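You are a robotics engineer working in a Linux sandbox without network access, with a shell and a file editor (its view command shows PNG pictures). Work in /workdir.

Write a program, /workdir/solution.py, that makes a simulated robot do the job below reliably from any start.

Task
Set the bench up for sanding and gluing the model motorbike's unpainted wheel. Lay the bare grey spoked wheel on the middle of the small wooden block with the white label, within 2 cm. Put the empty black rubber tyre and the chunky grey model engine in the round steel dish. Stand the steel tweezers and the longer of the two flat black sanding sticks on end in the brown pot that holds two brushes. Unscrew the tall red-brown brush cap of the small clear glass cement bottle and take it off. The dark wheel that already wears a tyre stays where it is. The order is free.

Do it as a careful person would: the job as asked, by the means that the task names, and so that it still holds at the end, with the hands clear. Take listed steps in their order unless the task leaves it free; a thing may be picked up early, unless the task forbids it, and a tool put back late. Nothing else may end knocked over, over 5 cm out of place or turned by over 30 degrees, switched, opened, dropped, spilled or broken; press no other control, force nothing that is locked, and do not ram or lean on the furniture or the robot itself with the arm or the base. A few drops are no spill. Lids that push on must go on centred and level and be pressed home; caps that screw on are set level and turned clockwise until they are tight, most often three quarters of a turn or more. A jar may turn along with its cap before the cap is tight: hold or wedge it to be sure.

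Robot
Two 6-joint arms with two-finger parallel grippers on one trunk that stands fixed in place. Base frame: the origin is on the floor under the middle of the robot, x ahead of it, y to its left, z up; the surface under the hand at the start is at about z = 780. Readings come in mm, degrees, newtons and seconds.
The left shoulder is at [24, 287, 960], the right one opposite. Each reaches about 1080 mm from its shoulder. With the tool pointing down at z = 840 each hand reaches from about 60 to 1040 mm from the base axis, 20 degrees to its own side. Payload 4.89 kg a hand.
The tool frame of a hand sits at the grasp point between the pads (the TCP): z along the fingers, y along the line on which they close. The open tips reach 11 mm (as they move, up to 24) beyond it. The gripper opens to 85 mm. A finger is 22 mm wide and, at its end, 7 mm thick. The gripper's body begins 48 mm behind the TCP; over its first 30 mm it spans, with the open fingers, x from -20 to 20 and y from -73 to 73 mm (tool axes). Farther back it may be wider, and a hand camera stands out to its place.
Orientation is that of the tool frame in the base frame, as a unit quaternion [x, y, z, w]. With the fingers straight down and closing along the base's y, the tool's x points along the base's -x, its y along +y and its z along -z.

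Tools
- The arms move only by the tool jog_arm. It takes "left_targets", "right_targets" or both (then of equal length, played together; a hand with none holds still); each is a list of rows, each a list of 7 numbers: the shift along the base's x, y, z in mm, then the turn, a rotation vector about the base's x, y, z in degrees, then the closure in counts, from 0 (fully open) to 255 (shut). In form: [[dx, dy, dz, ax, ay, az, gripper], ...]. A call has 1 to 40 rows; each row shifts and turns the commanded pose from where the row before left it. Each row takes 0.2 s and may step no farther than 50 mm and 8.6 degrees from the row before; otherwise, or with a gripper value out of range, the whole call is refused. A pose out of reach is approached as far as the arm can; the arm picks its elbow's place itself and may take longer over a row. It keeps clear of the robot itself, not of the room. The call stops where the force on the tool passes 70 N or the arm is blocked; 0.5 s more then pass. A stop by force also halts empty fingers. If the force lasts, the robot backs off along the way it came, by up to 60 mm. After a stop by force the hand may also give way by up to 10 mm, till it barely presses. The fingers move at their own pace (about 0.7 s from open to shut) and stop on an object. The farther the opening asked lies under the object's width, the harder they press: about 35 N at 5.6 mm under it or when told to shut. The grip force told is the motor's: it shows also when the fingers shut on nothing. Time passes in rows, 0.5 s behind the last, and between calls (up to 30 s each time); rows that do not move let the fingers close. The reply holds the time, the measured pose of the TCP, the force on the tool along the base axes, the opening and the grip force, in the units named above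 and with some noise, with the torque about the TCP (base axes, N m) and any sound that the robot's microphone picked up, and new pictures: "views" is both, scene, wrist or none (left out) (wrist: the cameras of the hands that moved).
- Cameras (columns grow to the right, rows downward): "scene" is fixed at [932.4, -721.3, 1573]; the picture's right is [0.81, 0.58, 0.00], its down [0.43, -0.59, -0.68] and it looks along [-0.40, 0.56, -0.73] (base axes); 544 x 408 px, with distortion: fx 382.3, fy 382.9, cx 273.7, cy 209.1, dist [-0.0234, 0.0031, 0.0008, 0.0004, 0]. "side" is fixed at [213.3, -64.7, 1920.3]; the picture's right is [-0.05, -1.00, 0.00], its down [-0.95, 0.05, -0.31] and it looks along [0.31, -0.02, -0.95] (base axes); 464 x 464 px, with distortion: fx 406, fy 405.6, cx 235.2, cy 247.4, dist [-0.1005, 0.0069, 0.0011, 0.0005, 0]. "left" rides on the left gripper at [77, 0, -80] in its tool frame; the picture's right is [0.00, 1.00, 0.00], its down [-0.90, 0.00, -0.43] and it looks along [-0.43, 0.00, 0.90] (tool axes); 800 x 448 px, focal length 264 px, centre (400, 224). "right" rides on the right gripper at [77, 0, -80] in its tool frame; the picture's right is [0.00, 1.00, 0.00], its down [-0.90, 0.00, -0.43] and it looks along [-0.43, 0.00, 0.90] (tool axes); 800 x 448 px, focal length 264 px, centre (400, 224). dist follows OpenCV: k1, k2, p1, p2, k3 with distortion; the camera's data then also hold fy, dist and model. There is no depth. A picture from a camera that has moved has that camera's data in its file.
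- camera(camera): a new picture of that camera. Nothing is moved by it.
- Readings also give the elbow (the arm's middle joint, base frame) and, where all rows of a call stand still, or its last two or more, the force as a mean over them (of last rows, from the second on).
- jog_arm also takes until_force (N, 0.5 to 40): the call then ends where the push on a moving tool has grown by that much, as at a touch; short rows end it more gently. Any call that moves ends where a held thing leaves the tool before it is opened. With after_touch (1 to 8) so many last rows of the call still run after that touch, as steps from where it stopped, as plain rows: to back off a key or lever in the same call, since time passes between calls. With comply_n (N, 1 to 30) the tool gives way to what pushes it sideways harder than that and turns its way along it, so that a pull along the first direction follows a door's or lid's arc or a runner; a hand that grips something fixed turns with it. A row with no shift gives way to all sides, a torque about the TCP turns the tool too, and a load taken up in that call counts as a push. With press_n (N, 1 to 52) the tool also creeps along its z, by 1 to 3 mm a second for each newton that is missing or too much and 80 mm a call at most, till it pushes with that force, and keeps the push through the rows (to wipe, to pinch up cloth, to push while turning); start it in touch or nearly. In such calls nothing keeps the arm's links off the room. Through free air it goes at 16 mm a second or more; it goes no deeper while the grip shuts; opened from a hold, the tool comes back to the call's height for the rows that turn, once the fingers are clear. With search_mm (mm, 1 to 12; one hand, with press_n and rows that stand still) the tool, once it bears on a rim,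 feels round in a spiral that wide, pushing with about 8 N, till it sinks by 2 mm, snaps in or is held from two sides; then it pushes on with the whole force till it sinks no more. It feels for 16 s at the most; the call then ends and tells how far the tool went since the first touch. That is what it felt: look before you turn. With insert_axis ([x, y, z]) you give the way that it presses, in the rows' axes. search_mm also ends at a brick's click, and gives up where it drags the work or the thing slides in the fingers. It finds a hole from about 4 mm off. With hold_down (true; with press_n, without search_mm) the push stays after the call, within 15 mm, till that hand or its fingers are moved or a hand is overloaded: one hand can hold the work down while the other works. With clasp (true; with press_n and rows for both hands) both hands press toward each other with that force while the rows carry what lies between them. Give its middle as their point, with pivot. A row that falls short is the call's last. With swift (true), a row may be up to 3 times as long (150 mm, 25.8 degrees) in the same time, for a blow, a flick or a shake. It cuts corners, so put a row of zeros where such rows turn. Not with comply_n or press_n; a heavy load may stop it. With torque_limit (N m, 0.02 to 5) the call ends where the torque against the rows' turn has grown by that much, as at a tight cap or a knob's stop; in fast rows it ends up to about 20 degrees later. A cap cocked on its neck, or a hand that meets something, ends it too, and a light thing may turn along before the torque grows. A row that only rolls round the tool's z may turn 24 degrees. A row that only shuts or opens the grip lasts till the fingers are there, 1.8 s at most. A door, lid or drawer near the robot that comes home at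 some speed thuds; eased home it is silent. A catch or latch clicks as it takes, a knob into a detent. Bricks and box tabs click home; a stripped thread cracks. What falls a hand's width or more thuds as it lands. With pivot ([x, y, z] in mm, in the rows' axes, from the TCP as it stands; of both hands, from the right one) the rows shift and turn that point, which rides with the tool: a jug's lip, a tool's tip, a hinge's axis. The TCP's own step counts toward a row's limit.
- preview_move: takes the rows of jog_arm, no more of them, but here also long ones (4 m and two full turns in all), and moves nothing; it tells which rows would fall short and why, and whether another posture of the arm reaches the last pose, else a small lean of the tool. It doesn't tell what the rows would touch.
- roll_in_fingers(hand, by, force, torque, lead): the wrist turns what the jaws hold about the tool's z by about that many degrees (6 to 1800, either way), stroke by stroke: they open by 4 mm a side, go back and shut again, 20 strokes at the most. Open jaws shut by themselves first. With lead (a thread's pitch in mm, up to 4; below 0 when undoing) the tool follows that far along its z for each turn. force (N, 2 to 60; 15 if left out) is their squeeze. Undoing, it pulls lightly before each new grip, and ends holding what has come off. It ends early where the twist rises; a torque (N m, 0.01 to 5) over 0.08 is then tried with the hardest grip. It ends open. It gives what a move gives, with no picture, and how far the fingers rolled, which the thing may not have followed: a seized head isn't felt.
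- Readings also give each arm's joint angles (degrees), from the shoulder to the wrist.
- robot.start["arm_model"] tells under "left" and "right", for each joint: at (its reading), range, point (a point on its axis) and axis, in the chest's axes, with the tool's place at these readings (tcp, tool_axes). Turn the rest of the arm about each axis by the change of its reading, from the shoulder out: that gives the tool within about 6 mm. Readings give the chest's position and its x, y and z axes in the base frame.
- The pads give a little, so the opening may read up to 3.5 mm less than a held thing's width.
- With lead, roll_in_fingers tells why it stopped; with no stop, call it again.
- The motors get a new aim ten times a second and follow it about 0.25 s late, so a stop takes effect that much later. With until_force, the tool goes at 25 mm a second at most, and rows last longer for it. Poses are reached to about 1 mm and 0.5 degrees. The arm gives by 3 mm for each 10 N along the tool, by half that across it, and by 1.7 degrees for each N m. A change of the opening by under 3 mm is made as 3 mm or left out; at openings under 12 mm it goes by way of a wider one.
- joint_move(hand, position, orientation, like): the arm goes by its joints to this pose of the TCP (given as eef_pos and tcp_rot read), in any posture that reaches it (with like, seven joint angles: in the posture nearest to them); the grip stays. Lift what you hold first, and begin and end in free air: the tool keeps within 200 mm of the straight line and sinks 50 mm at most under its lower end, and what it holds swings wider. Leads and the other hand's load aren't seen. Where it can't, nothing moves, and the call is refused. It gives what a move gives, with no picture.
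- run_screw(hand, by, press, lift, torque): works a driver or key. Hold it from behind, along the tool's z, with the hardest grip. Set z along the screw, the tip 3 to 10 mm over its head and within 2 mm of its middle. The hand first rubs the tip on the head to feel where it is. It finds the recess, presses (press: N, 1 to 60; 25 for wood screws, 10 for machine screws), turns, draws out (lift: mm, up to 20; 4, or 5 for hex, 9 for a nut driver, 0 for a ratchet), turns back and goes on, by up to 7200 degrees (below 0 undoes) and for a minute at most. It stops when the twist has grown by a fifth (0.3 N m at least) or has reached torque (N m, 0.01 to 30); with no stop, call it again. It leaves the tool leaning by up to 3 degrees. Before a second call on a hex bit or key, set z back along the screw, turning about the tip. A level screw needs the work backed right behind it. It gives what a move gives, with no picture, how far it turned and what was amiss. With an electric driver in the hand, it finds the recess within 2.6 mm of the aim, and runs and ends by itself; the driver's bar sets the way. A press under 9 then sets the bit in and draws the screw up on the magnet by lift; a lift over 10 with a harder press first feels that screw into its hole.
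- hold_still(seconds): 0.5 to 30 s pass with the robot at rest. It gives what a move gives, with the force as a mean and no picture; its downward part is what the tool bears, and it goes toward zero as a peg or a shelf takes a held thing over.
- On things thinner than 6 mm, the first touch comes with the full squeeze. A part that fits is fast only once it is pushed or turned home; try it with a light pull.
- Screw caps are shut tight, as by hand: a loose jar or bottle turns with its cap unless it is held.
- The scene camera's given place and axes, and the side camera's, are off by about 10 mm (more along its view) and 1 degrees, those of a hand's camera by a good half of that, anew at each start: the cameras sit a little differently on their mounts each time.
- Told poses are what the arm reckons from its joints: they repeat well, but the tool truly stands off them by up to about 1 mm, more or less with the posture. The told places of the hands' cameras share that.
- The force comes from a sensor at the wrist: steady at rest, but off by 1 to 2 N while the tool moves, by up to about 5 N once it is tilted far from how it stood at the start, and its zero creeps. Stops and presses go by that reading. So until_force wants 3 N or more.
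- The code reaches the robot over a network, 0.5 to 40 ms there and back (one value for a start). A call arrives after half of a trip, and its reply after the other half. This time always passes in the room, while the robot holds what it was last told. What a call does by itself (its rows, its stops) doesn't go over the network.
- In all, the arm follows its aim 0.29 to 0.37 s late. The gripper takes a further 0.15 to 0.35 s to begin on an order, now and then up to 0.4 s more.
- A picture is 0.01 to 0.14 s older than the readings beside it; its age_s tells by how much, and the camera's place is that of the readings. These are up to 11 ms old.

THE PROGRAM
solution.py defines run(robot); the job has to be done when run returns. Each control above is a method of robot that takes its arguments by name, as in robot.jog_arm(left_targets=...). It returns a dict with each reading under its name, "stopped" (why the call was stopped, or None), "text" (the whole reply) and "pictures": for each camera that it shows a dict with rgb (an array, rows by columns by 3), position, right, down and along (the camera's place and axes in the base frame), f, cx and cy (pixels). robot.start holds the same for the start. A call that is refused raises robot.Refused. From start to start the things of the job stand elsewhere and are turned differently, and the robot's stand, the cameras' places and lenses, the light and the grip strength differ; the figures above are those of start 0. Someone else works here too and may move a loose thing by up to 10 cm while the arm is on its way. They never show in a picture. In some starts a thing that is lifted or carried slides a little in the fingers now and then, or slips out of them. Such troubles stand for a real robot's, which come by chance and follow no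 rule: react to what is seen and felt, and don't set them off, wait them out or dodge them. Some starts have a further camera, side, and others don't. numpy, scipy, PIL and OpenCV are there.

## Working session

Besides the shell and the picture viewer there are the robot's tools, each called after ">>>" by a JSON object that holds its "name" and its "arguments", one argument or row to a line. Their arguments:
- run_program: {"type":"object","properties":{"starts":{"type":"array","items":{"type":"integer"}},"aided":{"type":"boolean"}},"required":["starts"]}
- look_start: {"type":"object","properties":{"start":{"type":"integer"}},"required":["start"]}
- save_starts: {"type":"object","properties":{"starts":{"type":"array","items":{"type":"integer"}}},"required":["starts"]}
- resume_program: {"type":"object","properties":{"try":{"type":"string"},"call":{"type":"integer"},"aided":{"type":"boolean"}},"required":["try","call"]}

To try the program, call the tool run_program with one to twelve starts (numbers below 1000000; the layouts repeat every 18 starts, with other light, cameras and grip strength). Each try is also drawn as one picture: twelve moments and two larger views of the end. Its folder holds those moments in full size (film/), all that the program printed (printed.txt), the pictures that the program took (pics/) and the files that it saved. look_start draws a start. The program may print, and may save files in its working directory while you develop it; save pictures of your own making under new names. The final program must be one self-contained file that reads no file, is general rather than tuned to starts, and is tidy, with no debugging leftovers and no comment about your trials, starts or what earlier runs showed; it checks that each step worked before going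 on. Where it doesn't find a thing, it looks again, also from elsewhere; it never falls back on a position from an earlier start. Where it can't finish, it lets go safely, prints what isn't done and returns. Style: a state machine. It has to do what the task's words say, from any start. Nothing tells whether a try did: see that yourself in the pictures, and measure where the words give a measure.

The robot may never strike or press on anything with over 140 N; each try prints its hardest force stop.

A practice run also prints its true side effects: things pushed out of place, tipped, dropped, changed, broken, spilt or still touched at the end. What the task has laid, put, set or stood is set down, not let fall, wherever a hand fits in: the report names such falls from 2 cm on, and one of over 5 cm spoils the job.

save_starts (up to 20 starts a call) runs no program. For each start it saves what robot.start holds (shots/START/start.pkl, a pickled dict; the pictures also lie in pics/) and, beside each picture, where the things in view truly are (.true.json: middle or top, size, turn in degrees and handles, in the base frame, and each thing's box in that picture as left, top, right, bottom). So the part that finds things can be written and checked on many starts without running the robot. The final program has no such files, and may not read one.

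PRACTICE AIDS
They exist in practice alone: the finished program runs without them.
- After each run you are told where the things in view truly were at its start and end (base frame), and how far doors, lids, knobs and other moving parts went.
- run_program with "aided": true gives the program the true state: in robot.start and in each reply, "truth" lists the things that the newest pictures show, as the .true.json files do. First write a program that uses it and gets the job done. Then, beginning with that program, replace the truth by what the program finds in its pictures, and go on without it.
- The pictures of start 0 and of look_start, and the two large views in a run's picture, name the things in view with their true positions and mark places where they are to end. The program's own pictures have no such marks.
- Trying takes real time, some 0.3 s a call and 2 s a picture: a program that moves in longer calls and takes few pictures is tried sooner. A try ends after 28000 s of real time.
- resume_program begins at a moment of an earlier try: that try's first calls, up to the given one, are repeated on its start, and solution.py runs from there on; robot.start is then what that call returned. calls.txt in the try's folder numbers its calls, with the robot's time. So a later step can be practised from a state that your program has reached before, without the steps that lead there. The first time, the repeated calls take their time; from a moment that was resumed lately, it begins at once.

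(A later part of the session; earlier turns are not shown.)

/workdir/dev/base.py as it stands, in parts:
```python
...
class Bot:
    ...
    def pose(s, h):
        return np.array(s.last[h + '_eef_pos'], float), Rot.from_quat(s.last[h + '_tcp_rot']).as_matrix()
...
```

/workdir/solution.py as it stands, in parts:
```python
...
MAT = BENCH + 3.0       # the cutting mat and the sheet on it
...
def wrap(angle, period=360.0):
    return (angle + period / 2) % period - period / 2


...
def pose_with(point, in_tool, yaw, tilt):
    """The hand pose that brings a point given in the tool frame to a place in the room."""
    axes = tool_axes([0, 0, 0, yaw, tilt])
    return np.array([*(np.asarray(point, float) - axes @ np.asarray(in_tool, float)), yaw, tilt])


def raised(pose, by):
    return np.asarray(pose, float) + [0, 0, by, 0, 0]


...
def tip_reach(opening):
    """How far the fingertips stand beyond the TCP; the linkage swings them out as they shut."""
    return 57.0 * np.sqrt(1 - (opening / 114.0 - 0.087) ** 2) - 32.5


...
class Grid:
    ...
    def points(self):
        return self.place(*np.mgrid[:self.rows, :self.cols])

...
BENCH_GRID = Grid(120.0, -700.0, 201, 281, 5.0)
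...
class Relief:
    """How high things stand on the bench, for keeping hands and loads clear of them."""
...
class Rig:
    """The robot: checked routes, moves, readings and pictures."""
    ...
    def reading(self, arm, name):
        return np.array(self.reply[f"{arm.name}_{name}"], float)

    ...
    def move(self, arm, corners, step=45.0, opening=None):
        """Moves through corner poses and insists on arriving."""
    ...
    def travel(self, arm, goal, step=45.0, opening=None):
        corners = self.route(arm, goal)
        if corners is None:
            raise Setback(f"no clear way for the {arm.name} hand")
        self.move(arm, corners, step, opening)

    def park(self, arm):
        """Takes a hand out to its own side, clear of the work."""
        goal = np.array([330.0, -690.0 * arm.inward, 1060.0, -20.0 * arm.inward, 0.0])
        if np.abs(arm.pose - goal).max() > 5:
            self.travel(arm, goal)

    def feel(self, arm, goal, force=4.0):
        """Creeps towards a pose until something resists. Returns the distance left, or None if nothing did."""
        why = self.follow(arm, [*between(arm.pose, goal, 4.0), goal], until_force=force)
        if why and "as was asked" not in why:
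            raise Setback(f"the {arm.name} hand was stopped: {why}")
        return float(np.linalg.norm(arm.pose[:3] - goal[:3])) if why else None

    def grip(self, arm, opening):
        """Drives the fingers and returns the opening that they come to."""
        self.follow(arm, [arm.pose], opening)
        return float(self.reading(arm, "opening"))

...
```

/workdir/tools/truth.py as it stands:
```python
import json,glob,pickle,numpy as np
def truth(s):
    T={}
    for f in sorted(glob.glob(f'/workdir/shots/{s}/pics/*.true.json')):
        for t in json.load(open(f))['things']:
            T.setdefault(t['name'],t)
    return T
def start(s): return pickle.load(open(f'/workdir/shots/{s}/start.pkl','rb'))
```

View /workdir/runs/008_start3/film.png

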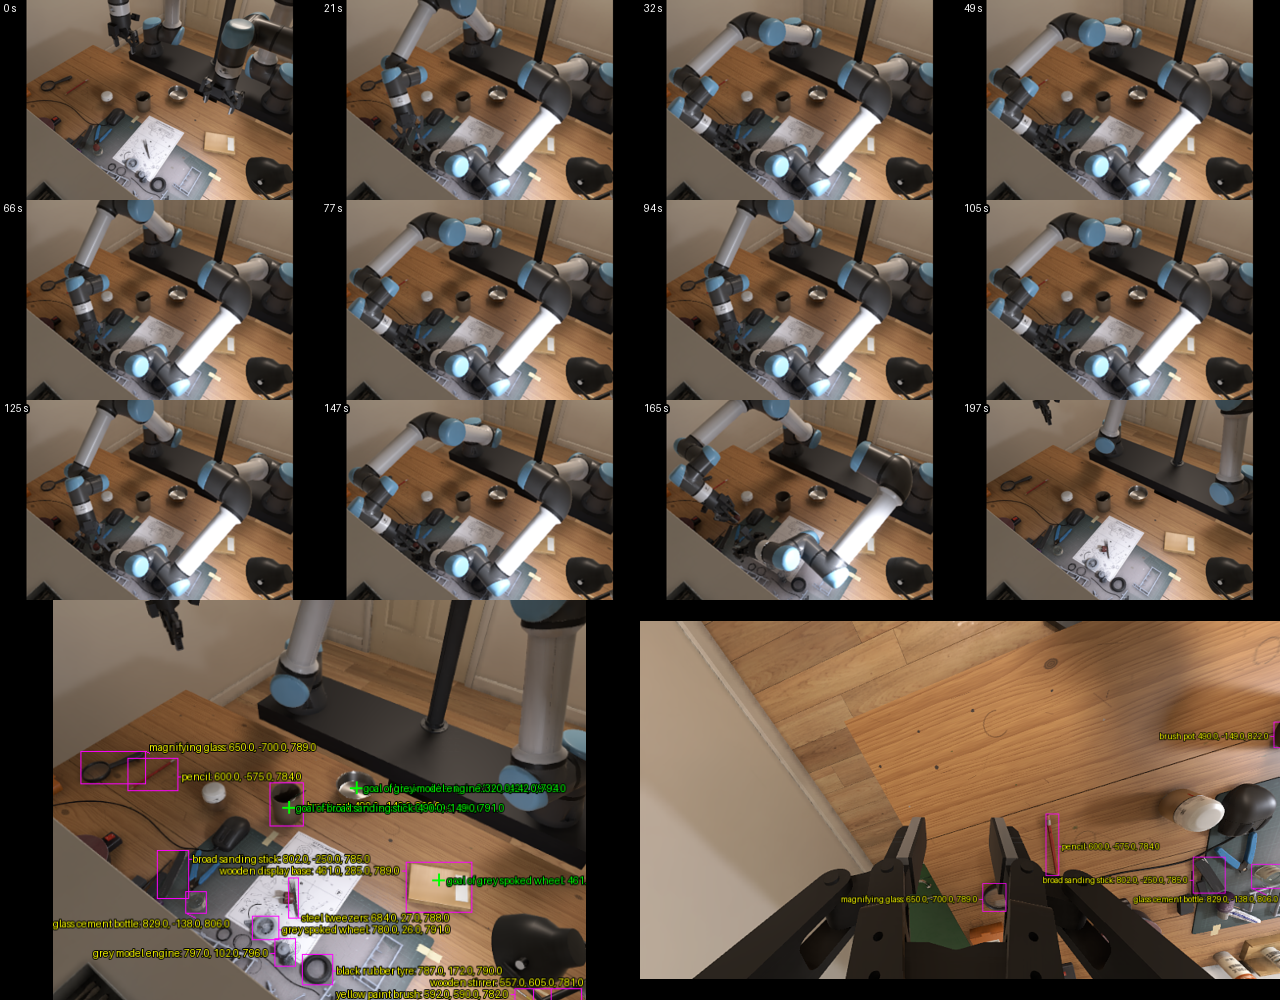

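```bash
cd /workdir && cat > dev/e6.py <<'EOF'

def run(robot):
    rig = Rig(robot); L, R = rig.left, rig.right
    T = {t['name']: t for t in robot.start['truth']}
    def tell(tag, arm, *names, cam='side'):
        r = robot.camera(camera=cam); t = {t['name']: t for t in r['truth']}
        print(tag, arm.pose.round(1), 'open', rig.reading(arm, 'opening'), 'F', rig.reading(arm, 'wrist_force'), [(n[-6:], [(np.array(t[n]['centre']) - [*dish, 794]).tolist()] + [t[n].get(k) for k in ('yaw', 'tilt', 'foot_top_z')]) for n in names if n in t])
        return t
    H = np.full((BENCH_GRID.rows, BENCH_GRID.cols), MAT)
    P = BENCH_GRID.points(); bot = np.array(T['glass cement bottle']['centre'][:2])
    for xy, r, z in ((T['brush pot']['centre'][:2], 45, 910), (T['dish']['top'][:2], 55, 822), (bot + [-254, -197], 35, 830), (bot + [-199, -81], 50, 820)):
        H[np.linalg.norm(P - xy, axis=-1) < r] = z
    rig.relief = Relief(H); rig.lamp = np.array([*(bot + [-89, 606]), 1173])
    rig.park(R)
    c = lambda n: np.array(T[n]['centre'][:2]); dish = np.array(T['dish']['top'][:2]); arm = L
    name = 'grey model engine'
    g = pose_with([*c(name), MAT + 8], [0, 0, tip_reach(30)], wrap(T[name]['yaw'], 180), 0)
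    rig.travel(arm, raised(g, 50), opening=55); print('feel', rig.feel(arm, g, 5))
    print(name, 'width', rig.grip(arm, 20), rig.reading(arm, 'grip_force'))
    rig.move(arm, [raised(g, 60)], 20); tell('lifted', arm, name, cam=arm.name)
    p = np.array([*(dish + [-16, 0]), g[2] - MAT + 794, -90, 0]); rig.travel(arm, raised(p, 70), 30)
    rig.move(arm, [raised(p, 35)]); print('feel', rig.feel(arm, raised(p, -3), 4), 'surface', arm.pose[2] - g[2] + MAT)
    rig.grip(arm, 37); rig.move(arm, [raised(p, 30), raised(p, 90)], 20); tell('put', arm, name, 'steel parts dish', cam=arm.name)
    name = 'black rubber tyre'
    g = pose_with([*(c(name) + [-25, 0]), MAT + 1], [0, 0, tip_reach(10)], -90, 0)
    rig.travel(arm, raised(g, 50), opening=26); print('feel', rig.feel(arm, g, 5))
    print(name, 'width', rig.grip(arm, 3), rig.reading(arm, 'grip_force'))
    rig.move(arm, [raised(g, 60)], 20); tell('lifted', arm, name, cam=arm.name)
    p = np.array([*(dish + [29, 0]), g[2] - MAT + 794, 90, 0]); rig.travel(arm, raised(p, 70), 30); tell('over', arm, name, cam=arm.name)
    rig.move(arm, [raised(p, 40)]); print('feel', rig.feel(arm, raised(p, 2), 4), 'surface', arm.pose[2] - g[2] + MAT); tell('touch', arm, name, 'grey model engine', 'steel parts dish', cam=arm.name)
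    rig.grip(arm, 20); tell('open', arm, name, 'grey model engine', 'steel parts dish', cam=arm.name); rig.move(arm, [raised(p, 50), raised(p, 90)], 10); tell('put', arm, name, 'grey model engine', 'steel parts dish', cam=arm.name)
    rig.travel(L, np.array([*(dish + [40, 0]), 900, 0, 0]), opening=85); tell('dish', L, 'grey model engine', 'black rubber tyre', cam='left')
EOF
cat src/*.py dev/e6.py > solution.py
```

```text
(no output)
```

>>> {"name": "run_program", "arguments": {
  "starts": [3,1],
  "aided": true
}}

```text
start 3: the program ran to its end; ended at 53 s after 28 calls; force stops 0; side effects: engine broken; picture: runs/009_start3/film.png
truly, at the start (base frame, mm): grey spoked wheel middle [780.0, 26.0, 791.0], turned -75.0 degrees; wooden display base middle [461.0, 285.0, 789.0], turned -155.0 degrees; black rubber tyre middle [787.0, 172.0, 790.0]; dish top [320.0, -42.0, 794.0], turned -100.0 degrees; grey model engine middle [797.0, 103.0, 796.0], turned -96.0 degrees; steel tweezers middle [686.0, 26.0, 788.0], turned -128.0 degrees; brush pot middle [490.0, -149.0, 822.0], turned 87.0 degrees; broad sanding stick middle [802.0, -250.0, 785.0], turned -154.0 degrees; glass cement bottle middle [829.0, -138.0, 806.0], turned -94.0 degrees; lamp head middle [740.0, 468.0, 1173.0], turned to 0.0 degrees (shut -25.0, open 45.0); white paint brush middle [502.0, -133.0, 848.0], turned 177.0 degrees; green paint brush middle [480.0, -132.0, 848.0], turned 178.0 degrees; narrow sprue middle [698.0, 257.0, 787.0], turned -90.0 degrees; timer dial middle [575.0, -335.0, 828.0], turned to 0.0 degrees (shut 0.0, open 355.0); left mouse button middle [653.0, -200.0, 810.0], turned to -0.0 degrees (shut 0.0, open 2.0); right mouse button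 middle [656.0, -235.0, 810.0], turned to -0.0 degrees (shut 0.0, open 2.0)
truly, at the end (base frame, mm): grey spoked wheel middle [779.0, 22.0, 793.0], turned -68.0 degrees; wooden display base middle [461.0, 285.0, 789.0], turned -155.0 degrees; black rubber tyre middle [327.0, -44.0, 806.0]; dish top [325.0, -42.0, 794.0], turned -100.0 degrees; grey model engine middle [7797.0, -2994.0, -59987.0], turned -89.0 degrees; steel tweezers middle [688.0, 23.0, 788.0], turned -125.0 degrees; brush pot middle [490.0, -149.0, 822.0], turned 87.0 degrees; broad sanding stick middle [802.0, -250.0, 785.0], turned -154.0 degrees; glass cement bottle middle [829.0, -138.0, 806.0], turned -94.0 degrees; steel parts dish middle [325.0, -42.0, 801.0], turned -100.0 degrees; green paint brush middle [480.0, -132.0, 848.0], turned 178.0 degrees; white paint brush middle [502.0, -133.0, 848.0], turned 177.0 degrees; instruction sheet middle [660.0, 23.0, 784.0], its own corners [[507.0, 118.0, 780.0], [519.0, -90.0, 780.0], [813.0, -72.0, 784.0], [801.0, 131.0, 783.0]], 100% lying open; black computer mouse middle [630.0, -219.0, 801.0], turned -87.0 degrees; left mouse button middle [653.0, -200.0, 810.0], turned to -0.0 degrees (shut 0.0, open 2.0); tweezer leg middle [687.0, 33.0, 788.0], turned to -0.0 degrees (shut 0.0, open 6.0)
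truly, parts that move: lamp head turns from -25 (shut) to 45 (open) degrees: 0 at the start, 0 to 0 on the way, 0 at the end; timer dial turns from 0 (shut) to 355 (open) degrees: 0 at the start, 0 to 0 on the way, 0 at the end; left mouse button turns from 0 (shut) to 2 (open) degrees: -0 at the start, -0 to -0 on the way, -0 at the end; right mouse button turns from 0 (shut) to 2 (open) degrees: -0 at the start, -0 to -0 on the way, -0 at the end; tweezer leg turns from 0 (shut) to 6 (open) degrees: -0 at the start, -0 to -0 on the way, -0 at the end
feel None
grey model engine width 25.7 24.3
lifted [797.  103.  874.6  84.    0. ] open 25.7 F [-0.1  0.3 -0.2] [('engine', [[7477.0, -2952.0, -60781.0], -89.0, 1, [-60000.0, -59974.0]])]
feel None surface 791.0
put [304.  -42.  915.6 -90.    0. ] open 37.2 F [-0.3  0.1  0. ] [('engine', [[7477.0, -2952.0, -60781.0], -89.0, 1, [-60000.0, -59974.0]]), ('s dish', [[-2.0, 0.0, 7.0], -100.0, 0, [780.0, 822.0]])]
feel None
black rubber tyre width 7.7 22.8
lifted [762.  172.  868.5 -90.    0. ] open 7.7 F [-0.1 -0.1 -0.2] [('r tyre', [[466.0, 214.0, 59.0], None, None, None])]
over [349.  -42.  889.5  90.    0. ] open 7.1 F [-0.1  0.2 -0.2] [('r tyre', [[4.0, -1.0, 79.0], None, None, None])]
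feel 4.085353719816929 surface 799.900014745616
touch [ 3.478e+02 -4.180e+01  8.254e+02  9.040e+01 -1.000e-01] open 7.1 F [-1.7  0.3 -0.5] [('r tyre', [[3.0, 0.0, 14.0], None, None, None]), ('engine', [[7477.0, -2952.0, -60781.0], -89.0, 1, [-60000.0, -59974.0]]), ('s dish', [[-2.0, 0.0, 7.0], -100.0, 0, [780.0, 822.0]])]
open [ 3.478e+02 -4.180e+01  8.254e+02  9.040e+01 -1.000e-01] open 20.1 F [-0.9  0.   0.5] [('r tyre', [[7.0, -2.0, 12.0], None, None, None]), ('engine', [[7477.0, -2952.0, -60781.0], -89.0, 1, [-60000.0, -59974.0]]), ('s dish', [[5.0, 0.0, 7.0], -100.0, 0, [780.0, 822.0]])]
put [349.  -42.  909.5  90.    0. ] open 20.1 F [-0.2  0.1 -0.2] [('r tyre', [[7.0, -2.0, 12.0], None, None, None]), ('engine', [[7477.0, -2952.0, -60781.0], -89.0, 1, [-60000.0, -59974.0]]), ('s dish', [[5.0, 0.0, 7.0], -100.0, 0, [780.0, 822.0]])]
dish [360. -42. 900.   0.   0.] open 85.2 F [-0.2  0.1  0.3] [('engine', [[7477.0, -2952.0, -60781.0], -89.0, 1, [-60000.0, -59974.0]]), ('r tyre', [[7.0, -2.0, 12.0], None, None, None])]

start 1: the program ran to its end; ended at 50 s after 28 calls; force stops 0; side effects: none; picture: runs/009_start1/film.png
truly, at the start (base frame, mm): grey spoked wheel middle [571.0, 105.0, 791.0], turned -141.0 degrees; wooden display base middle [426.0, 330.0, 789.0], turned 98.0 degrees; black rubber tyre middle [737.0, 172.0, 790.0]; dish top [259.0, 68.0, 794.0], turned -68.0 degrees; grey model engine middle [589.0, -30.0, 796.0], turned -48.0 degrees; steel tweezers middle [486.0, 8.0, 785.0], turned 52.0 degrees; brush pot middle [220.0, -187.0, 822.0], turned -155.0 degrees; broad sanding stick middle [752.0, -250.0, 785.0], turned -154.0 degrees; glass cement bottle middle [779.0, -138.0, 806.0], turned -94.0 degrees;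 lamp head middle [690.0, 468.0, 1173.0], turned to 0.0 degrees (shut -25.0, open 45.0); timer dial middle [525.0, -335.0, 828.0], turned to 0.0 degrees (shut 0.0, open 355.0); left mouse button middle [603.0, -200.0, 810.0], turned to -0.0 degrees (shut 0.0, open 2.0); right mouse button middle [606.0, -235.0, 810.0], turned to -0.0 degrees (shut 0.0, open 2.0); black computer mouse middle [580.0, -219.0, 801.0], turned -87.0 degrees; scroll wheel middle [612.0, -217.0, 802.0], turned to 0.0 degrees (shut 0.0, open 360.0); kitchen timer middle [525.0, -335.0, 797.0], turned -90.0 degrees
truly, at the end (base frame, mm): grey spoked wheel middle [571.0, 107.0, 791.0], turned -140.0 degrees; wooden display base middle [426.0, 330.0, 789.0], turned 98.0 degrees; black rubber tyre middle [271.0, 69.0, 813.0]; dish top [264.0, 67.0, 794.0], turned -68.0 degrees; grey model engine middle [242.0, 65.0, 807.0], turned -78.0 degrees; steel tweezers middle [488.0, 8.0, 785.0], turned 53.0 degrees; brush pot middle [220.0, -187.0, 822.0], turned -155.0 degrees; broad sanding stick middle [752.0, -250.0, 785.0], turned -154.0 degrees; glass cement bottle middle [779.0, -138.0, 806.0], turned -94.0 degrees; steel parts dish middle [264.0, 67.0, 801.0], turned -68.0 degrees; tweezer leg middle [488.0, -2.0, 785.0], turned to -0.0 degrees (shut 0.0, open 6.0); white paint brush middle [200.0, -184.0, 848.0], turned -65.0 degrees; green paint brush middle [209.0, -204.0, 848.0], turned -65.0 degrees; instruction sheet middle [609.0, 28.0, 783.0], its own corners [[452.0, 117.0, 780.0], [472.0, -90.0, 780.0], [766.0, -61.0, 783.0], [745.0, 146.0, 784.0]], 100% lying open; pencil middle [550.0, -575.0, 784.0], turned -2.0 degrees; magnifying glass middle [600.0, -700.0, 789.0], turned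 -20.0 degrees
truly, parts that move: lamp head turns from -25 (shut) to 45 (open) degrees: 0 at the start, 0 to 0 on the way, 0 at the end; timer dial turns from 0 (shut) to 355 (open) degrees: 0 at the start, 0 to 0 on the way, 0 at the end; left mouse button turns from 0 (shut) to 2 (open) degrees: -0 at the start, -0 to -0 on the way, -0 at the end; right mouse button turns from 0 (shut) to 2 (open) degrees: -0 at the start, -0 to -0 on the way, -0 at the end; scroll wheel turns from 0 (shut) to 360 (open) degrees: 0 at the start, 0 to 0 on the way, 0 at the end; tweezer leg turns from 0 (shut) to 6 (open) degrees: -0 at the start, -0 to -0 on the way, -0 at the end
feel None
grey model engine width 28.3 27.1
lifted [589.  -30.  874.6 -48.    0. ] open 28.3 F [ 0.1  0.  -0.3] [('engine', [[327.0, -101.0, 61.0], -40.0, 0, [842.0, 869.0]])]
feel 6.246044112373397 surface 797.1913703696124
put [243.   68.  915.6 -90.    0. ] open 37.2 F [-0.2  0.  -0.4] [('engine', [[-20.0, -1.0, 13.0], -82.0, 0, [794.0, 820.0]]), ('s dish', [[-1.0, 0.0, 7.0], -68.0, 0, [780.0, 822.0]])]
feel None
black rubber tyre width 8.4 20.5
lifted [712.  172.  868.5 -90.    0. ] open 8.1 F [-0.2 -0.1  0.2] [('r tyre', [[476.0, 105.0, 57.0], None, None, None])]
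over [288.   68.  889.5  90.    0. ] open 7.6 F [0.  0.2 0. ] [('r tyre', [[5.0, 2.0, 77.0], None, None, None])]
feel 7.229122311039212 surface 803.100014745616
touch [ 2.884e+02  6.930e+01  8.286e+02  9.000e+01 -1.000e-01] open 7.6 F [ 0.4 -0.1  0.9] [('r tyre', [[7.0, 2.0, 23.0], None, None, None]), ('engine', [[-20.0, -1.0, 13.0], -82.0, 0, [794.0, 820.0]]), ('s dish', [[-1.0, 0.0, 7.0], -68.0, 0, [780.0, 822.0]])]
open [ 2.884e+02  6.930e+01  8.286e+02  9.000e+01 -1.000e-01] open 19.3 F [-1.8 -0.2  1. ] [('r tyre', [[12.0, 1.0, 19.0], None, None, None]), ('engine', [[-17.0, -3.0, 13.0], -78.0, 0, [794.0, 820.0]]), ('s dish', [[5.0, -1.0, 7.0], -67.0, 0, [780.0, 822.0]])]
put [288.   68.  909.5  90.    0. ] open 19.6 F [-0.2 -0.2 -0.1] [('r tyre', [[12.0, 1.0, 19.0], None, None, None]), ('engine', [[-17.0, -3.0, 13.0], -78.0, 0, [794.0, 820.0]]), ('s dish', [[5.0, -1.0, 7.0], -68.0, 0, [780.0, 822.0]])]
dish [299.  68. 900.   0.   0.] open 85.1 F [-0.2  0.   0.1] [('engine', [[-17.0, -3.0, 13.0], -78.0, 0, [794.0, 820.0]]), ('r tyre', [[12.0, 1.0, 19.0], None, None, None])]
```

```bash
cd /workdir && ls runs/009_start3 runs/009_start3/pics runs/009_start3/film; cat runs/009_start3/calls.txt | head -12; python3 - <<'EOF'
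import cv2,glob,numpy as np
rows=[]
for r in ('009_start3','009_start1','007_start3'):
    fs=sorted(glob.glob(f'runs/{r}/pics/0*_left.png'))[1:]
    print(fs)
    if r.startswith('007'): fs=[fs[3],fs[4]]
    else: fs=[fs[0],fs[-1]]
    rows.append(np.hstack([cv2.resize(cv2.imread(f)[120:420,250:550],None,fx=2,fy=2,interpolation=cv2.INTER_CUBIC) for f in fs]))
cv2.imwrite('view/a.png',np.vstack(rows)[:,:])
EOF
```

```text
runs/009_start3:
calls.txt
film
film.png
pics
printed.txt
solution.py

runs/009_start3/film:
00_0s.png
01_7s.png
02_12s.png
03_19s.png
04_24s.png
05_30s.png
06_30s.png
07_36s.png
08_41s.png
09_46s.png
10_53s.png
11_53s.png

runs/009_start3/pics:
000_left.json
000_left.png
000_right.json
000_right.png
000_scene.json
000_scene.png
000_side.json
000_side.png
008_left.json
008_left.png
016_left.json
016_left.png
023_left.json
023_left.png
026_left.json
026_left.png
029_left.json
029_left.png
032_left.json
032_left.png
034_left.json
034_left.png
037_left.json
037_left.png
1 3.8 s jog_arm
2 7.0 s jog_arm
3 10.4 s jog_arm
4 12.5 s jog_arm
5 13.9 s jog_arm
6 13.9 s camera
7 19.2 s jog_arm
8 20.2 s jog_arm
9 23.1 s jog_arm
10 24.3 s jog_arm
11 26.3 s jog_arm
12 26.3 s camera
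['runs/009_start3/pics/008_left.png', 'runs/009_start3/pics/016_left.png', 'runs/009_start3/pics/023_left.png', 'runs/009_start3/pics/026_left.png', 'runs/009_start3/pics/029_left.png', 'runs/009_start3/pics/032_left.png', 'runs/009_start3/pics/034_left.png', 'runs/009_start3/pics/037_left.png']
['runs/009_start1/pics/008_left.png', 'runs/009_start1/pics/016_left.png', 'runs/009_start1/pics/022_left.png', 'runs/009_start1/pics/025_left.png', 'runs/009_start1/pics/028_left.png', 'runs/009_start1/pics/031_left.png', 'runs/009_start1/pics/033_left.png', 'runs/009_start1/pics/036_left.png']
['runs/007_start3/pics/008_left.png', 'runs/007_start3/pics/011_left.png', 'runs/007_start3/pics/017_left.png', 'runs/007_start3/pics/024_left.png', 'runs/007_start3/pics/032_left.png', 'runs/007_start3/pics/036_left.png', 'runs/007_start3/pics/075_left.png']
```

View /workdir/view/a.png

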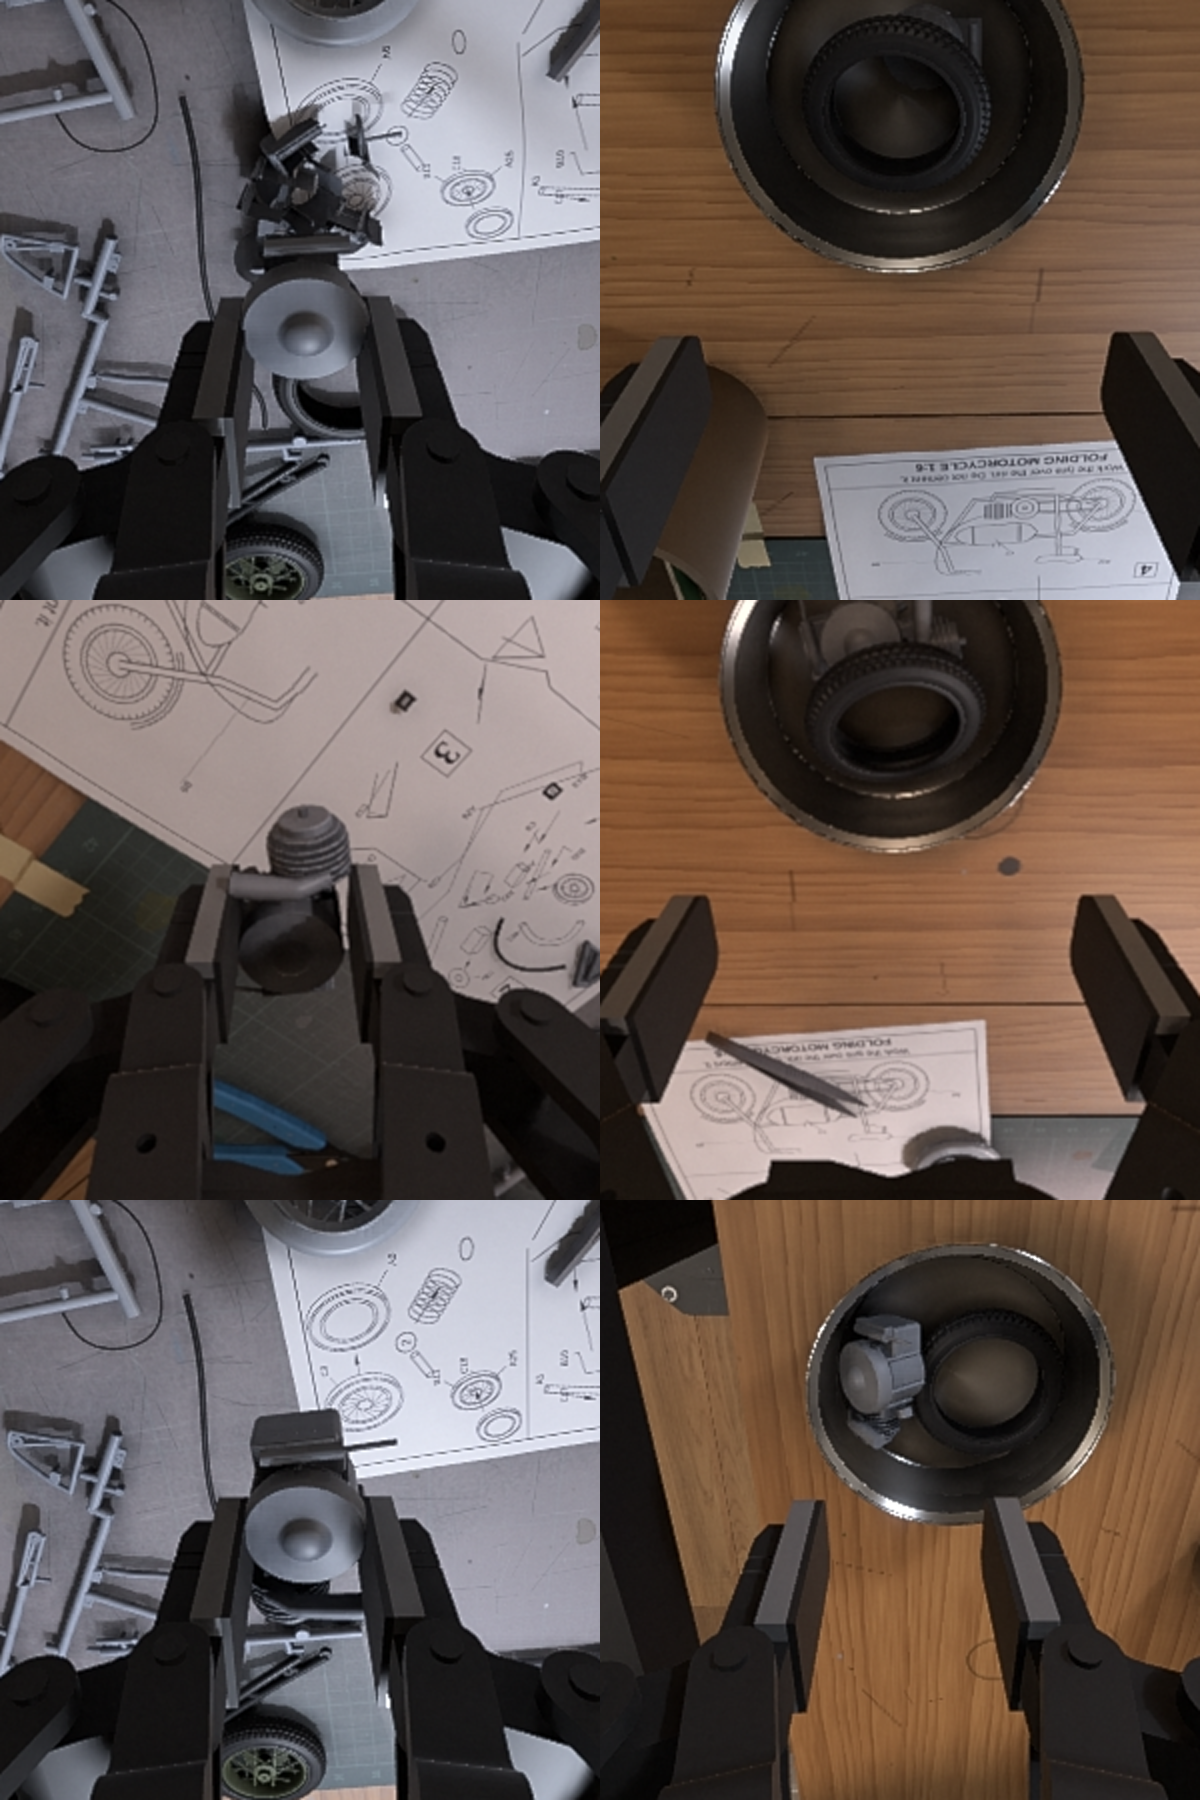

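```bash
cd /workdir && cat > dev/e7.py <<'EOF'

def run(robot):
    rig = Rig(robot); L, R = rig.left, rig.right
    T = {t['name']: t for t in robot.start['truth']}
    name = 'grey model engine'; arm = L
    def tell(tag):
        txt = rig.reply['text']
        r = robot.camera(camera='left'); t = {t['name']: t for t in r['truth']}
        print(tag, 'open', rig.reading(arm, 'opening'), 'G', rig.reading(arm, 'grip_force'), 'F', rig.reading(arm, 'wrist_force'), [t[name].get(k) for k in ('centre', 'yaw', 'tilt')] if name in t else None, rig.reply.get('sound'))
    rig.relief = Relief(np.full((BENCH_GRID.rows, BENCH_GRID.cols), MAT)); rig.lamp = np.array([740, 468, 1173])
    rig.park(R)
    c = np.array(T[name]['centre'][:2])
    g = pose_with([*c, MAT + 8], [0, 0, tip_reach(30)], wrap(T[name]['yaw'], 180), 0)
    rig.travel(arm, raised(g, 50), opening=55); print('feel', rig.feel(arm, g, 5)); tell('down')
    for ask in (42, 38, 35, 32, 29, 26, 23, 20, 17, 14, 0):
        rig.grip(arm, ask); tell(ask)
    print(rig.reply['text']); print(rig.reply.keys())
EOF
cat src/*.py dev/e7.py > solution.py
```

```text
(no output)
```

>>> {"name": "run_program", "arguments": {
  "starts": [3],
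  "aided": true
}}

```text
start 3: the program ran to its end; ended at 25 s after 26 calls; force stops 0; side effects: engine broken; bit~0/0 is still touched; bit~0/3 is still touched; bit~0/4 is still touched; bit~0/7 is still touched; picture: runs/010_start3/film.png
truly, at the start (base frame, mm): grey spoked wheel middle [780.0, 26.0, 791.0], turned -75.0 degrees; wooden display base middle [461.0, 285.0, 789.0], turned -155.0 degrees; black rubber tyre middle [787.0, 172.0, 790.0]; dish top [320.0, -42.0, 794.0], turned -100.0 degrees; grey model engine middle [797.0, 103.0, 796.0], turned -96.0 degrees; steel tweezers middle [686.0, 26.0, 788.0], turned -128.0 degrees; brush pot middle [490.0, -149.0, 822.0], turned 87.0 degrees; broad sanding stick middle [802.0, -250.0, 785.0], turned -154.0 degrees; glass cement bottle middle [829.0, -138.0, 806.0], turned -94.0 degrees; lamp head middle [740.0, 468.0, 1173.0], turned to 0.0 degrees (shut -25.0, open 45.0); white paint brush middle [502.0, -133.0, 848.0], turned 177.0 degrees; green paint brush middle [480.0, -132.0, 848.0], turned 178.0 degrees; narrow sprue middle [698.0, 257.0, 787.0], turned -90.0 degrees; timer dial middle [575.0, -335.0, 828.0], turned to 0.0 degrees (shut 0.0, open 355.0); left mouse button middle [653.0, -200.0, 810.0], turned to -0.0 degrees (shut 0.0, open 2.0); right mouse button middle [656.0, -235.0, 810.0], turned to -0.0 degrees (shut 0.0, open 2.0)
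truly, at the end (base frame, mm): grey spoked wheel middle [781.0, 24.0, 792.0], turned -78.0 degrees; wooden display base middle [461.0, 285.0, 789.0], turned -155.0 degrees; black rubber tyre middle [786.0, 173.0, 790.0]; dish top [320.0, -42.0, 794.0], turned -100.0 degrees; grey model engine middle [7797.0, -2994.0, -59987.0], turned -87.0 degrees; steel tweezers middle [686.0, 25.0, 788.0], turned -127.0 degrees; brush pot middle [490.0, -149.0, 822.0], turned 87.0 degrees; broad sanding stick middle [802.0, -250.0, 785.0], turned -154.0 degrees; glass cement bottle middle [829.0, -138.0, 806.0], turned -94.0 degrees; long black tubing middle [832.0, 134.0, 784.0]; thin black wire middle [850.0, 57.0, 783.0]; grey carrier frame middle [891.0, 114.0, 787.0], turned -90.0 degrees; grey mudguard stay middle [863.0, 175.0, 788.0], turned -90.0 degrees; thin wire coil middle [834.0, 8.0, 784.0], turned -90.0 degrees; grey engine plate middle [788.0, -15.0, 786.0], turned -90.0 degrees; short sprue middle [845.0, 214.0, 787.0], turned -90.0 degrees
truly, parts that move: lamp head turns from -25 (shut) to 45 (open) degrees: 0 at the start, 0 to 0 on the way, 0 at the end; timer dial turns from 0 (shut) to 355 (open) degrees: 0 at the start, 0 to 0 on the way, 0 at the end; left mouse button turns from 0 (shut) to 2 (open) degrees: -0 at the start, -0 to -0 on the way, -0 at the end; right mouse button turns from 0 (shut) to 2 (open) degrees: -0 at the start, -0 to -0 on the way, -0 at the end; tweezer leg turns from 0 (shut) to 6 (open) degrees: -0 at the start, -0 to -0 on the way, -0 at the end
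feel None
down open 55.3 G 0.1 F [-0.3 -0.2  0. ] [[797.0, 103.0, 796.0], -96.0, 1] None
42 open 42.3 G 0.1 F [-0.1  0.1  0. ] [[797.0, 103.0, 796.0], -96.0, 1] None
38 open 38.4 G 0.1 F [-0.5  0.5  0.1] [[796.0, 103.0, 796.0], -95.0, 1] None
35 open 35.2 G 0.1 F [-0.1  0.2 -0.1] [[795.0, 102.0, 796.0], -94.0, 1] None
32 open 32.5 G 0.0 F [-0.3  0.1  0.1] [[794.0, 102.0, 796.0], -92.0, 1] None
29 open 29.2 G 0.1 F [-0.3  0.2  0.2] [[793.0, 102.0, 796.0], -90.0, 0] None
26 open 28.4 G 17.1 F [-0.1 -0.1  0.1] [[793.0, 102.0, 796.0], -87.0, 1] None
23 open 28.4 G 21.9 F [-0.2  0.3  0. ] [[793.0, 102.0, 796.0], -87.0, 1] None
20 open 28.4 G 34.5 F [-0.1  0.1  0.1] [[793.0, 102.0, 796.0], -87.0, 1] None
17 open 25.7 G 35.6 F [-0.2  0.1  0.2] [[7797.0, -2994.0, -59987.0], -87.0, 1] None
14 open 25.7 G 44.8 F [-0.3 -0.2  0.4] [[7797.0, -2994.0, -59987.0], -87.0, 1] None
0 open 25.7 G 44.0 F [-0.1  0.   0.5] [[7797.0, -2994.0, -59987.0], -87.0, 1] None
t: 25.0
left_eef_pos: [796.9, 103.2, 815.1]
left_tcp_rot: [-0.668, 0.744, 0.001, -0.002]
left_wrist_force: [-0.1, 0.0, 0.5]
left_mean force: [-0.13, -0.04, 0.33]
left_torque: [0.03, -0.03, 0.01]
left_opening: 25.7
left_grip_force: 44.0
left_joint angles: [13.6, 52.1, 0.0, 62.6, 114.5, 89.9, 97.6]
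left_elbow: [383.9, 334.1, 1221.0]
right_eef_pos: [330.4, -689.3, 1059.6]
right_tcp_rot: [0.173, 0.985, 0.001, -0.001]
right_wrist_force: [0.5, 0.1, -0.1]
right_mean force: [0.37, 0.33, -0.09]
right_torque: [0.0, 0.05, 0.0]
right_opening: 85.2
right_grip_force: 0.1
right_joint angles: [-65.5, -17.7, 0.0, 116.9, 99.1, 90.0, -45.6]
right_elbow: [13.1, -300.0, 1364.9]
left joints allow a turn about the tool's z of: [270.0, -70.0]
chest position: [-0.0, 0.1, 960.0]
chest axes: [[1.0, 0.0, 0.0], [0.0, 1.0, 0.0], [0.0, 0.0, 1.0]]
dict_keys(['stopped', 'text', 't', 'left_eef_pos', 'left_tcp_rot', 'left_wrist_force', 'left_mean force', 'left_torque', 'left_opening', 'left_grip_force', 'left_joint angles', 'left_elbow', 'right_eef_pos', 'right_tcp_rot', 'right_wrist_force', 'right_mean force', 'right_torque', 'right_opening', 'right_grip_force', 'right_joint angles', 'right_elbow', "left joints allow a turn about the tool's z of", 'chest position', 'chest axes', 'truth', 'pictures'])
```

View /workdir/view/all_scene0.png

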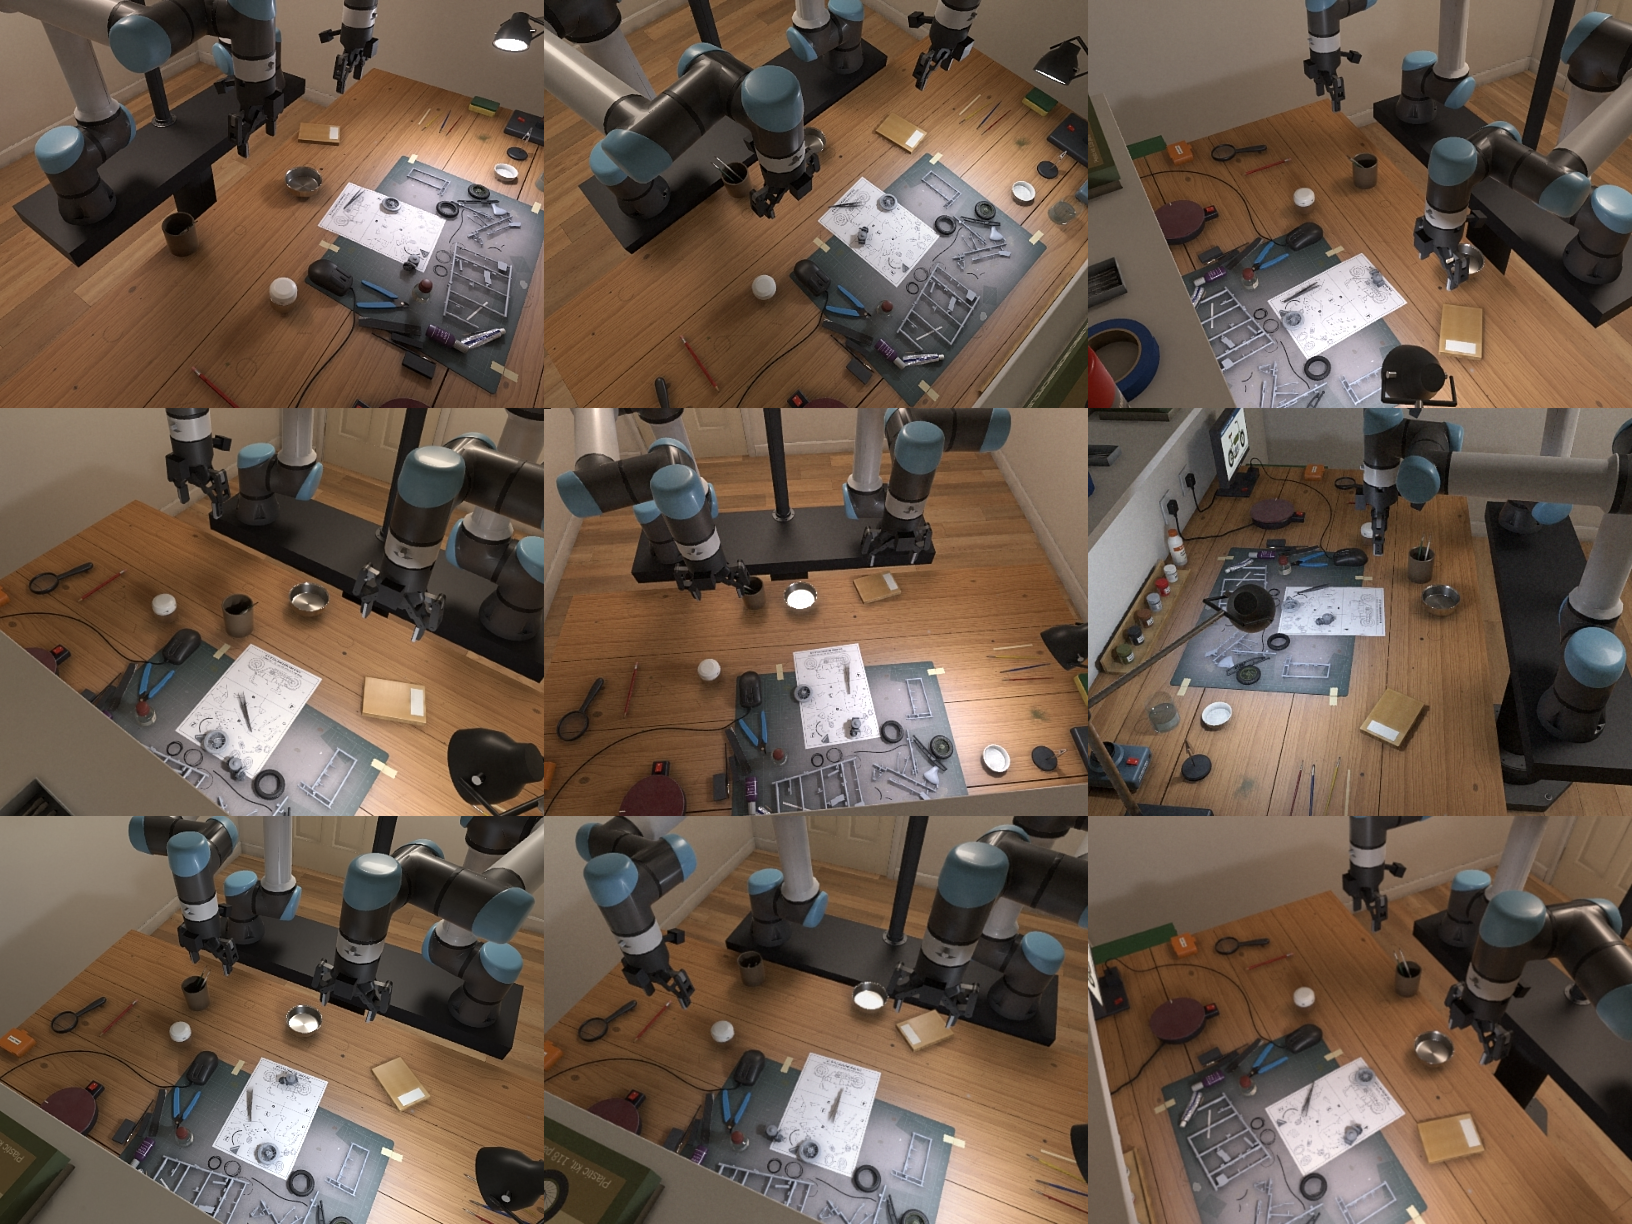

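```bash
cd /workdir && python3 - <<'EOF'
import sys; sys.path.insert(0,'tools')
from truth import *
for s in range(18):
    S=start(s); T=truth(s); p=S['pictures']
    print(s, np.round(p['scene']['position']), np.round(p['scene']['along'],2), 'side' in p, T.get('lamp head',{}).get('centre'), np.round(S['left_eef_pos']), np.round(S['right_eef_pos']))
print(truth(3)['lamp head'])
names={}
for s in range(18):
    T=truth(s); b=np.array(T['glass cement bottle']['centre'])
    for n,t in T.items():
        if 'centre' in t: names.setdefault(n,[]).append([*(np.array(t['centre'])-b)[:2],*t.get('foot_top_z',[0,0]),*t.get('size',[0,0,0])])
for n,v in names.items():
    v=np.array(v); print(n,len(v),v.mean(0).round().tolist(),v[:,:2].std(0).round().tolist())
EOF
```

```text
0 [ 932. -721. 1573.] [-0.4   0.56 -0.73] True None [ 540.  151. 1078.] [ 519. -213. 1096.]
1 [ 803. -403. 1801.] [-0.33  0.3  -0.9 ] True [690.0, 468.0, 1173.0] [ 505.  243. 1158.] [ 518. -213. 1157.]
2 [1060.  941. 1912.] [-0.36 -0.63 -0.69] True [790.0, 618.0, 1173.0] [ 590.  408. 1081.] [ 538. -160. 1147.]
3 [1079.  401. 1673.] [-0.54 -0.4  -0.74] True [740.0, 468.0, 1173.0] [ 542.  253. 1103.] [ 527. -192. 1160.]
4 [1022.   59. 1786.] [-0.53  0.03 -0.85] True [740.0, 568.0, 1173.0] [ 497.  260. 1172.] [ 546. -130. 1152.]
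5 [ 485. 1217. 1808.] [ 0.06 -0.75 -0.66] True [740.0, 518.0, 1173.0] [ 522.  203. 1118.] [ 535. -168. 1172.]
6 [1031.  253. 1736.] [-0.54 -0.29 -0.79] True None [ 543.  140. 1159.] [ 521. -206. 1109.]
7 [1008.  164. 1689.] [-0.56 -0.25 -0.79] True [690.0, 468.0, 1173.0] [ 534.  172. 1161.] [ 640. -337. 1093.]
8 [ 946.  434. 1756.] [-0.3  -0.54 -0.79] True None [ 544.  137. 1139.] [ 528. -275. 1137.]
9 [1077.  229. 1785.] [-0.59 -0.13 -0.8 ] True [740.0, 568.0, 1173.0] [ 506.  318. 1116.] [ 588. -170. 1093.]
10 [ 942.  378. 1720.] [-0.43 -0.43 -0.79] True [740.0, 468.0, 1173.0] [ 530.  182. 1169.] [ 497. -259. 1152.]
11 [ 917. -634. 1565.] [-0.48  0.52 -0.71] True [690.0, 518.0, 1173.0] [ 507.  240. 1124.] [ 522. -201. 1157.]
12 [1023.  709. 1994.] [-0.33 -0.49 -0.81] True None [ 484.  283. 1104.] [ 541. -144. 1094.]
13 [1015.  812. 1585.] [-0.38 -0.69 -0.62] True [840.0, 618.0, 1173.0] [ 586.  413. 1108.] [ 554.  -84. 1100.]
14 [1022.  556. 1656.] [-0.57 -0.46 -0.68] True [690.0, 518.0, 1173.0] [ 532.  176. 1177.] [ 570. -212. 1142.]
15 [1000.  900. 1990.] [-0.35 -0.6  -0.72] True None [ 510.  233. 1080.] [ 597. -272. 1101.]
16 [ 496. 1353. 1686.] [-0.   -0.82 -0.57] True [690.0, 568.0, 1173.0] [ 480.  290. 1116.] [ 536. -162. 1170.]
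17 [ 977. -726. 1568.] [-0.47  0.54 -0.7 ] True [790.0, 468.0, 1173.0] [ 525.  198. 1106.] [ 538. -316. 1155.]
{'name': 'lamp head', 'centre': [740.0, 468.0, 1173.0], 'moves': 'turns', 'axis': [0.83, -0.55, 0.0], 'pivot': [740.0, 470.0, 1175.0], 'now': 0.0, 'shut_open': [-25.0, 45.0]}
grey spoked wheel 18 [-114.0, 174.0, 783.0, 798.0, 56.0, 56.0, 15.0] [72.0, 57.0]
wooden display base 18 [-435.0, 428.0, 780.0, 797.0, 100.0, 140.0, 18.0] [62.0, 68.0]
black rubber tyre 18 [-42.0, 310.0, 0.0, 0.0, 0.0, 0.0, 0.0] [0.0, 0.0]
grey model engine 18 [-165.0, 167.0, 782.0, 809.0, 54.0, 40.0, 26.0] [82.0, 65.0]
steel tweezers 18 [-177.0, 134.0, 782.0, 793.0, 105.0, 7.0, 9.0] [58.0, 46.0]
brush pot 18 [-480.0, -136.0, 780.0, 865.0, 80.0, 80.0, 85.0] [72.0, 99.0]
broad sanding stick 18 [-27.0, -112.0, 783.0, 787.0, 135.0, 22.0, 4.0] [0.0, 0.0]
glass cement bottle 18 [0.0, 0.0, 783.0, 830.0, 42.0, 42.0, 47.0] [0.0, 0.0]
green paint brush 11 [-469.0, -135.0, 788.0, 907.0, 5.0, 4.0, 150.0] [69.0, 101.0]
steel parts dish 2 [-410.0, 182.0, 780.0, 822.0, 110.0, 107.0, 42.0] [15.0, 34.0]
white paint brush 11 [-464.0, -133.0, 788.0, 907.0, 5.0, 4.0, 150.0] [76.0, 100.0]
tweezer leg 1 [-277.0, 189.0, 0.0, 0.0, 0.0, 0.0, 0.0] [0.0, 0.0]
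timer dial 18 [-254.0, -197.0, 0.0, 0.0, 0.0, 0.0, 0.0] [0.0, 0.0]
kitchen timer 14 [-254.0, -197.0, 780.0, 814.0, 62.0, 62.0, 34.0] [0.0, 0.0]
black computer mouse 13 [-199.0, -81.0, 783.0, 819.0, 66.0, 112.0, 36.0] [0.0, 0.0]
lamp head 13 [-89.0, 606.0, 0.0, 0.0, 0.0, 0.0, 0.0] [0.0, 0.0]
left mouse button 15 [-176.0, -62.0, 0.0, 0.0, 0.0, 0.0, 0.0] [0.0, 0.0]
right mouse button 16 [-173.0, -97.0, 0.0, 0.0, 0.0, 0.0, 0.0] [0.0, 0.0]
scroll wheel 8 [-167.0, -79.0, 0.0, 0.0, 0.0, 0.0, 0.0] [0.0, 0.0]
narrow sprue 3 [-131.0, 395.0, 783.0, 790.0, 78.0, 124.0, 7.0] [0.0, 0.0]
instruction sheet 1 [-172.0, 163.0, 0.0, 0.0, 0.0, 0.0, 0.0] [0.0, 0.0]
```

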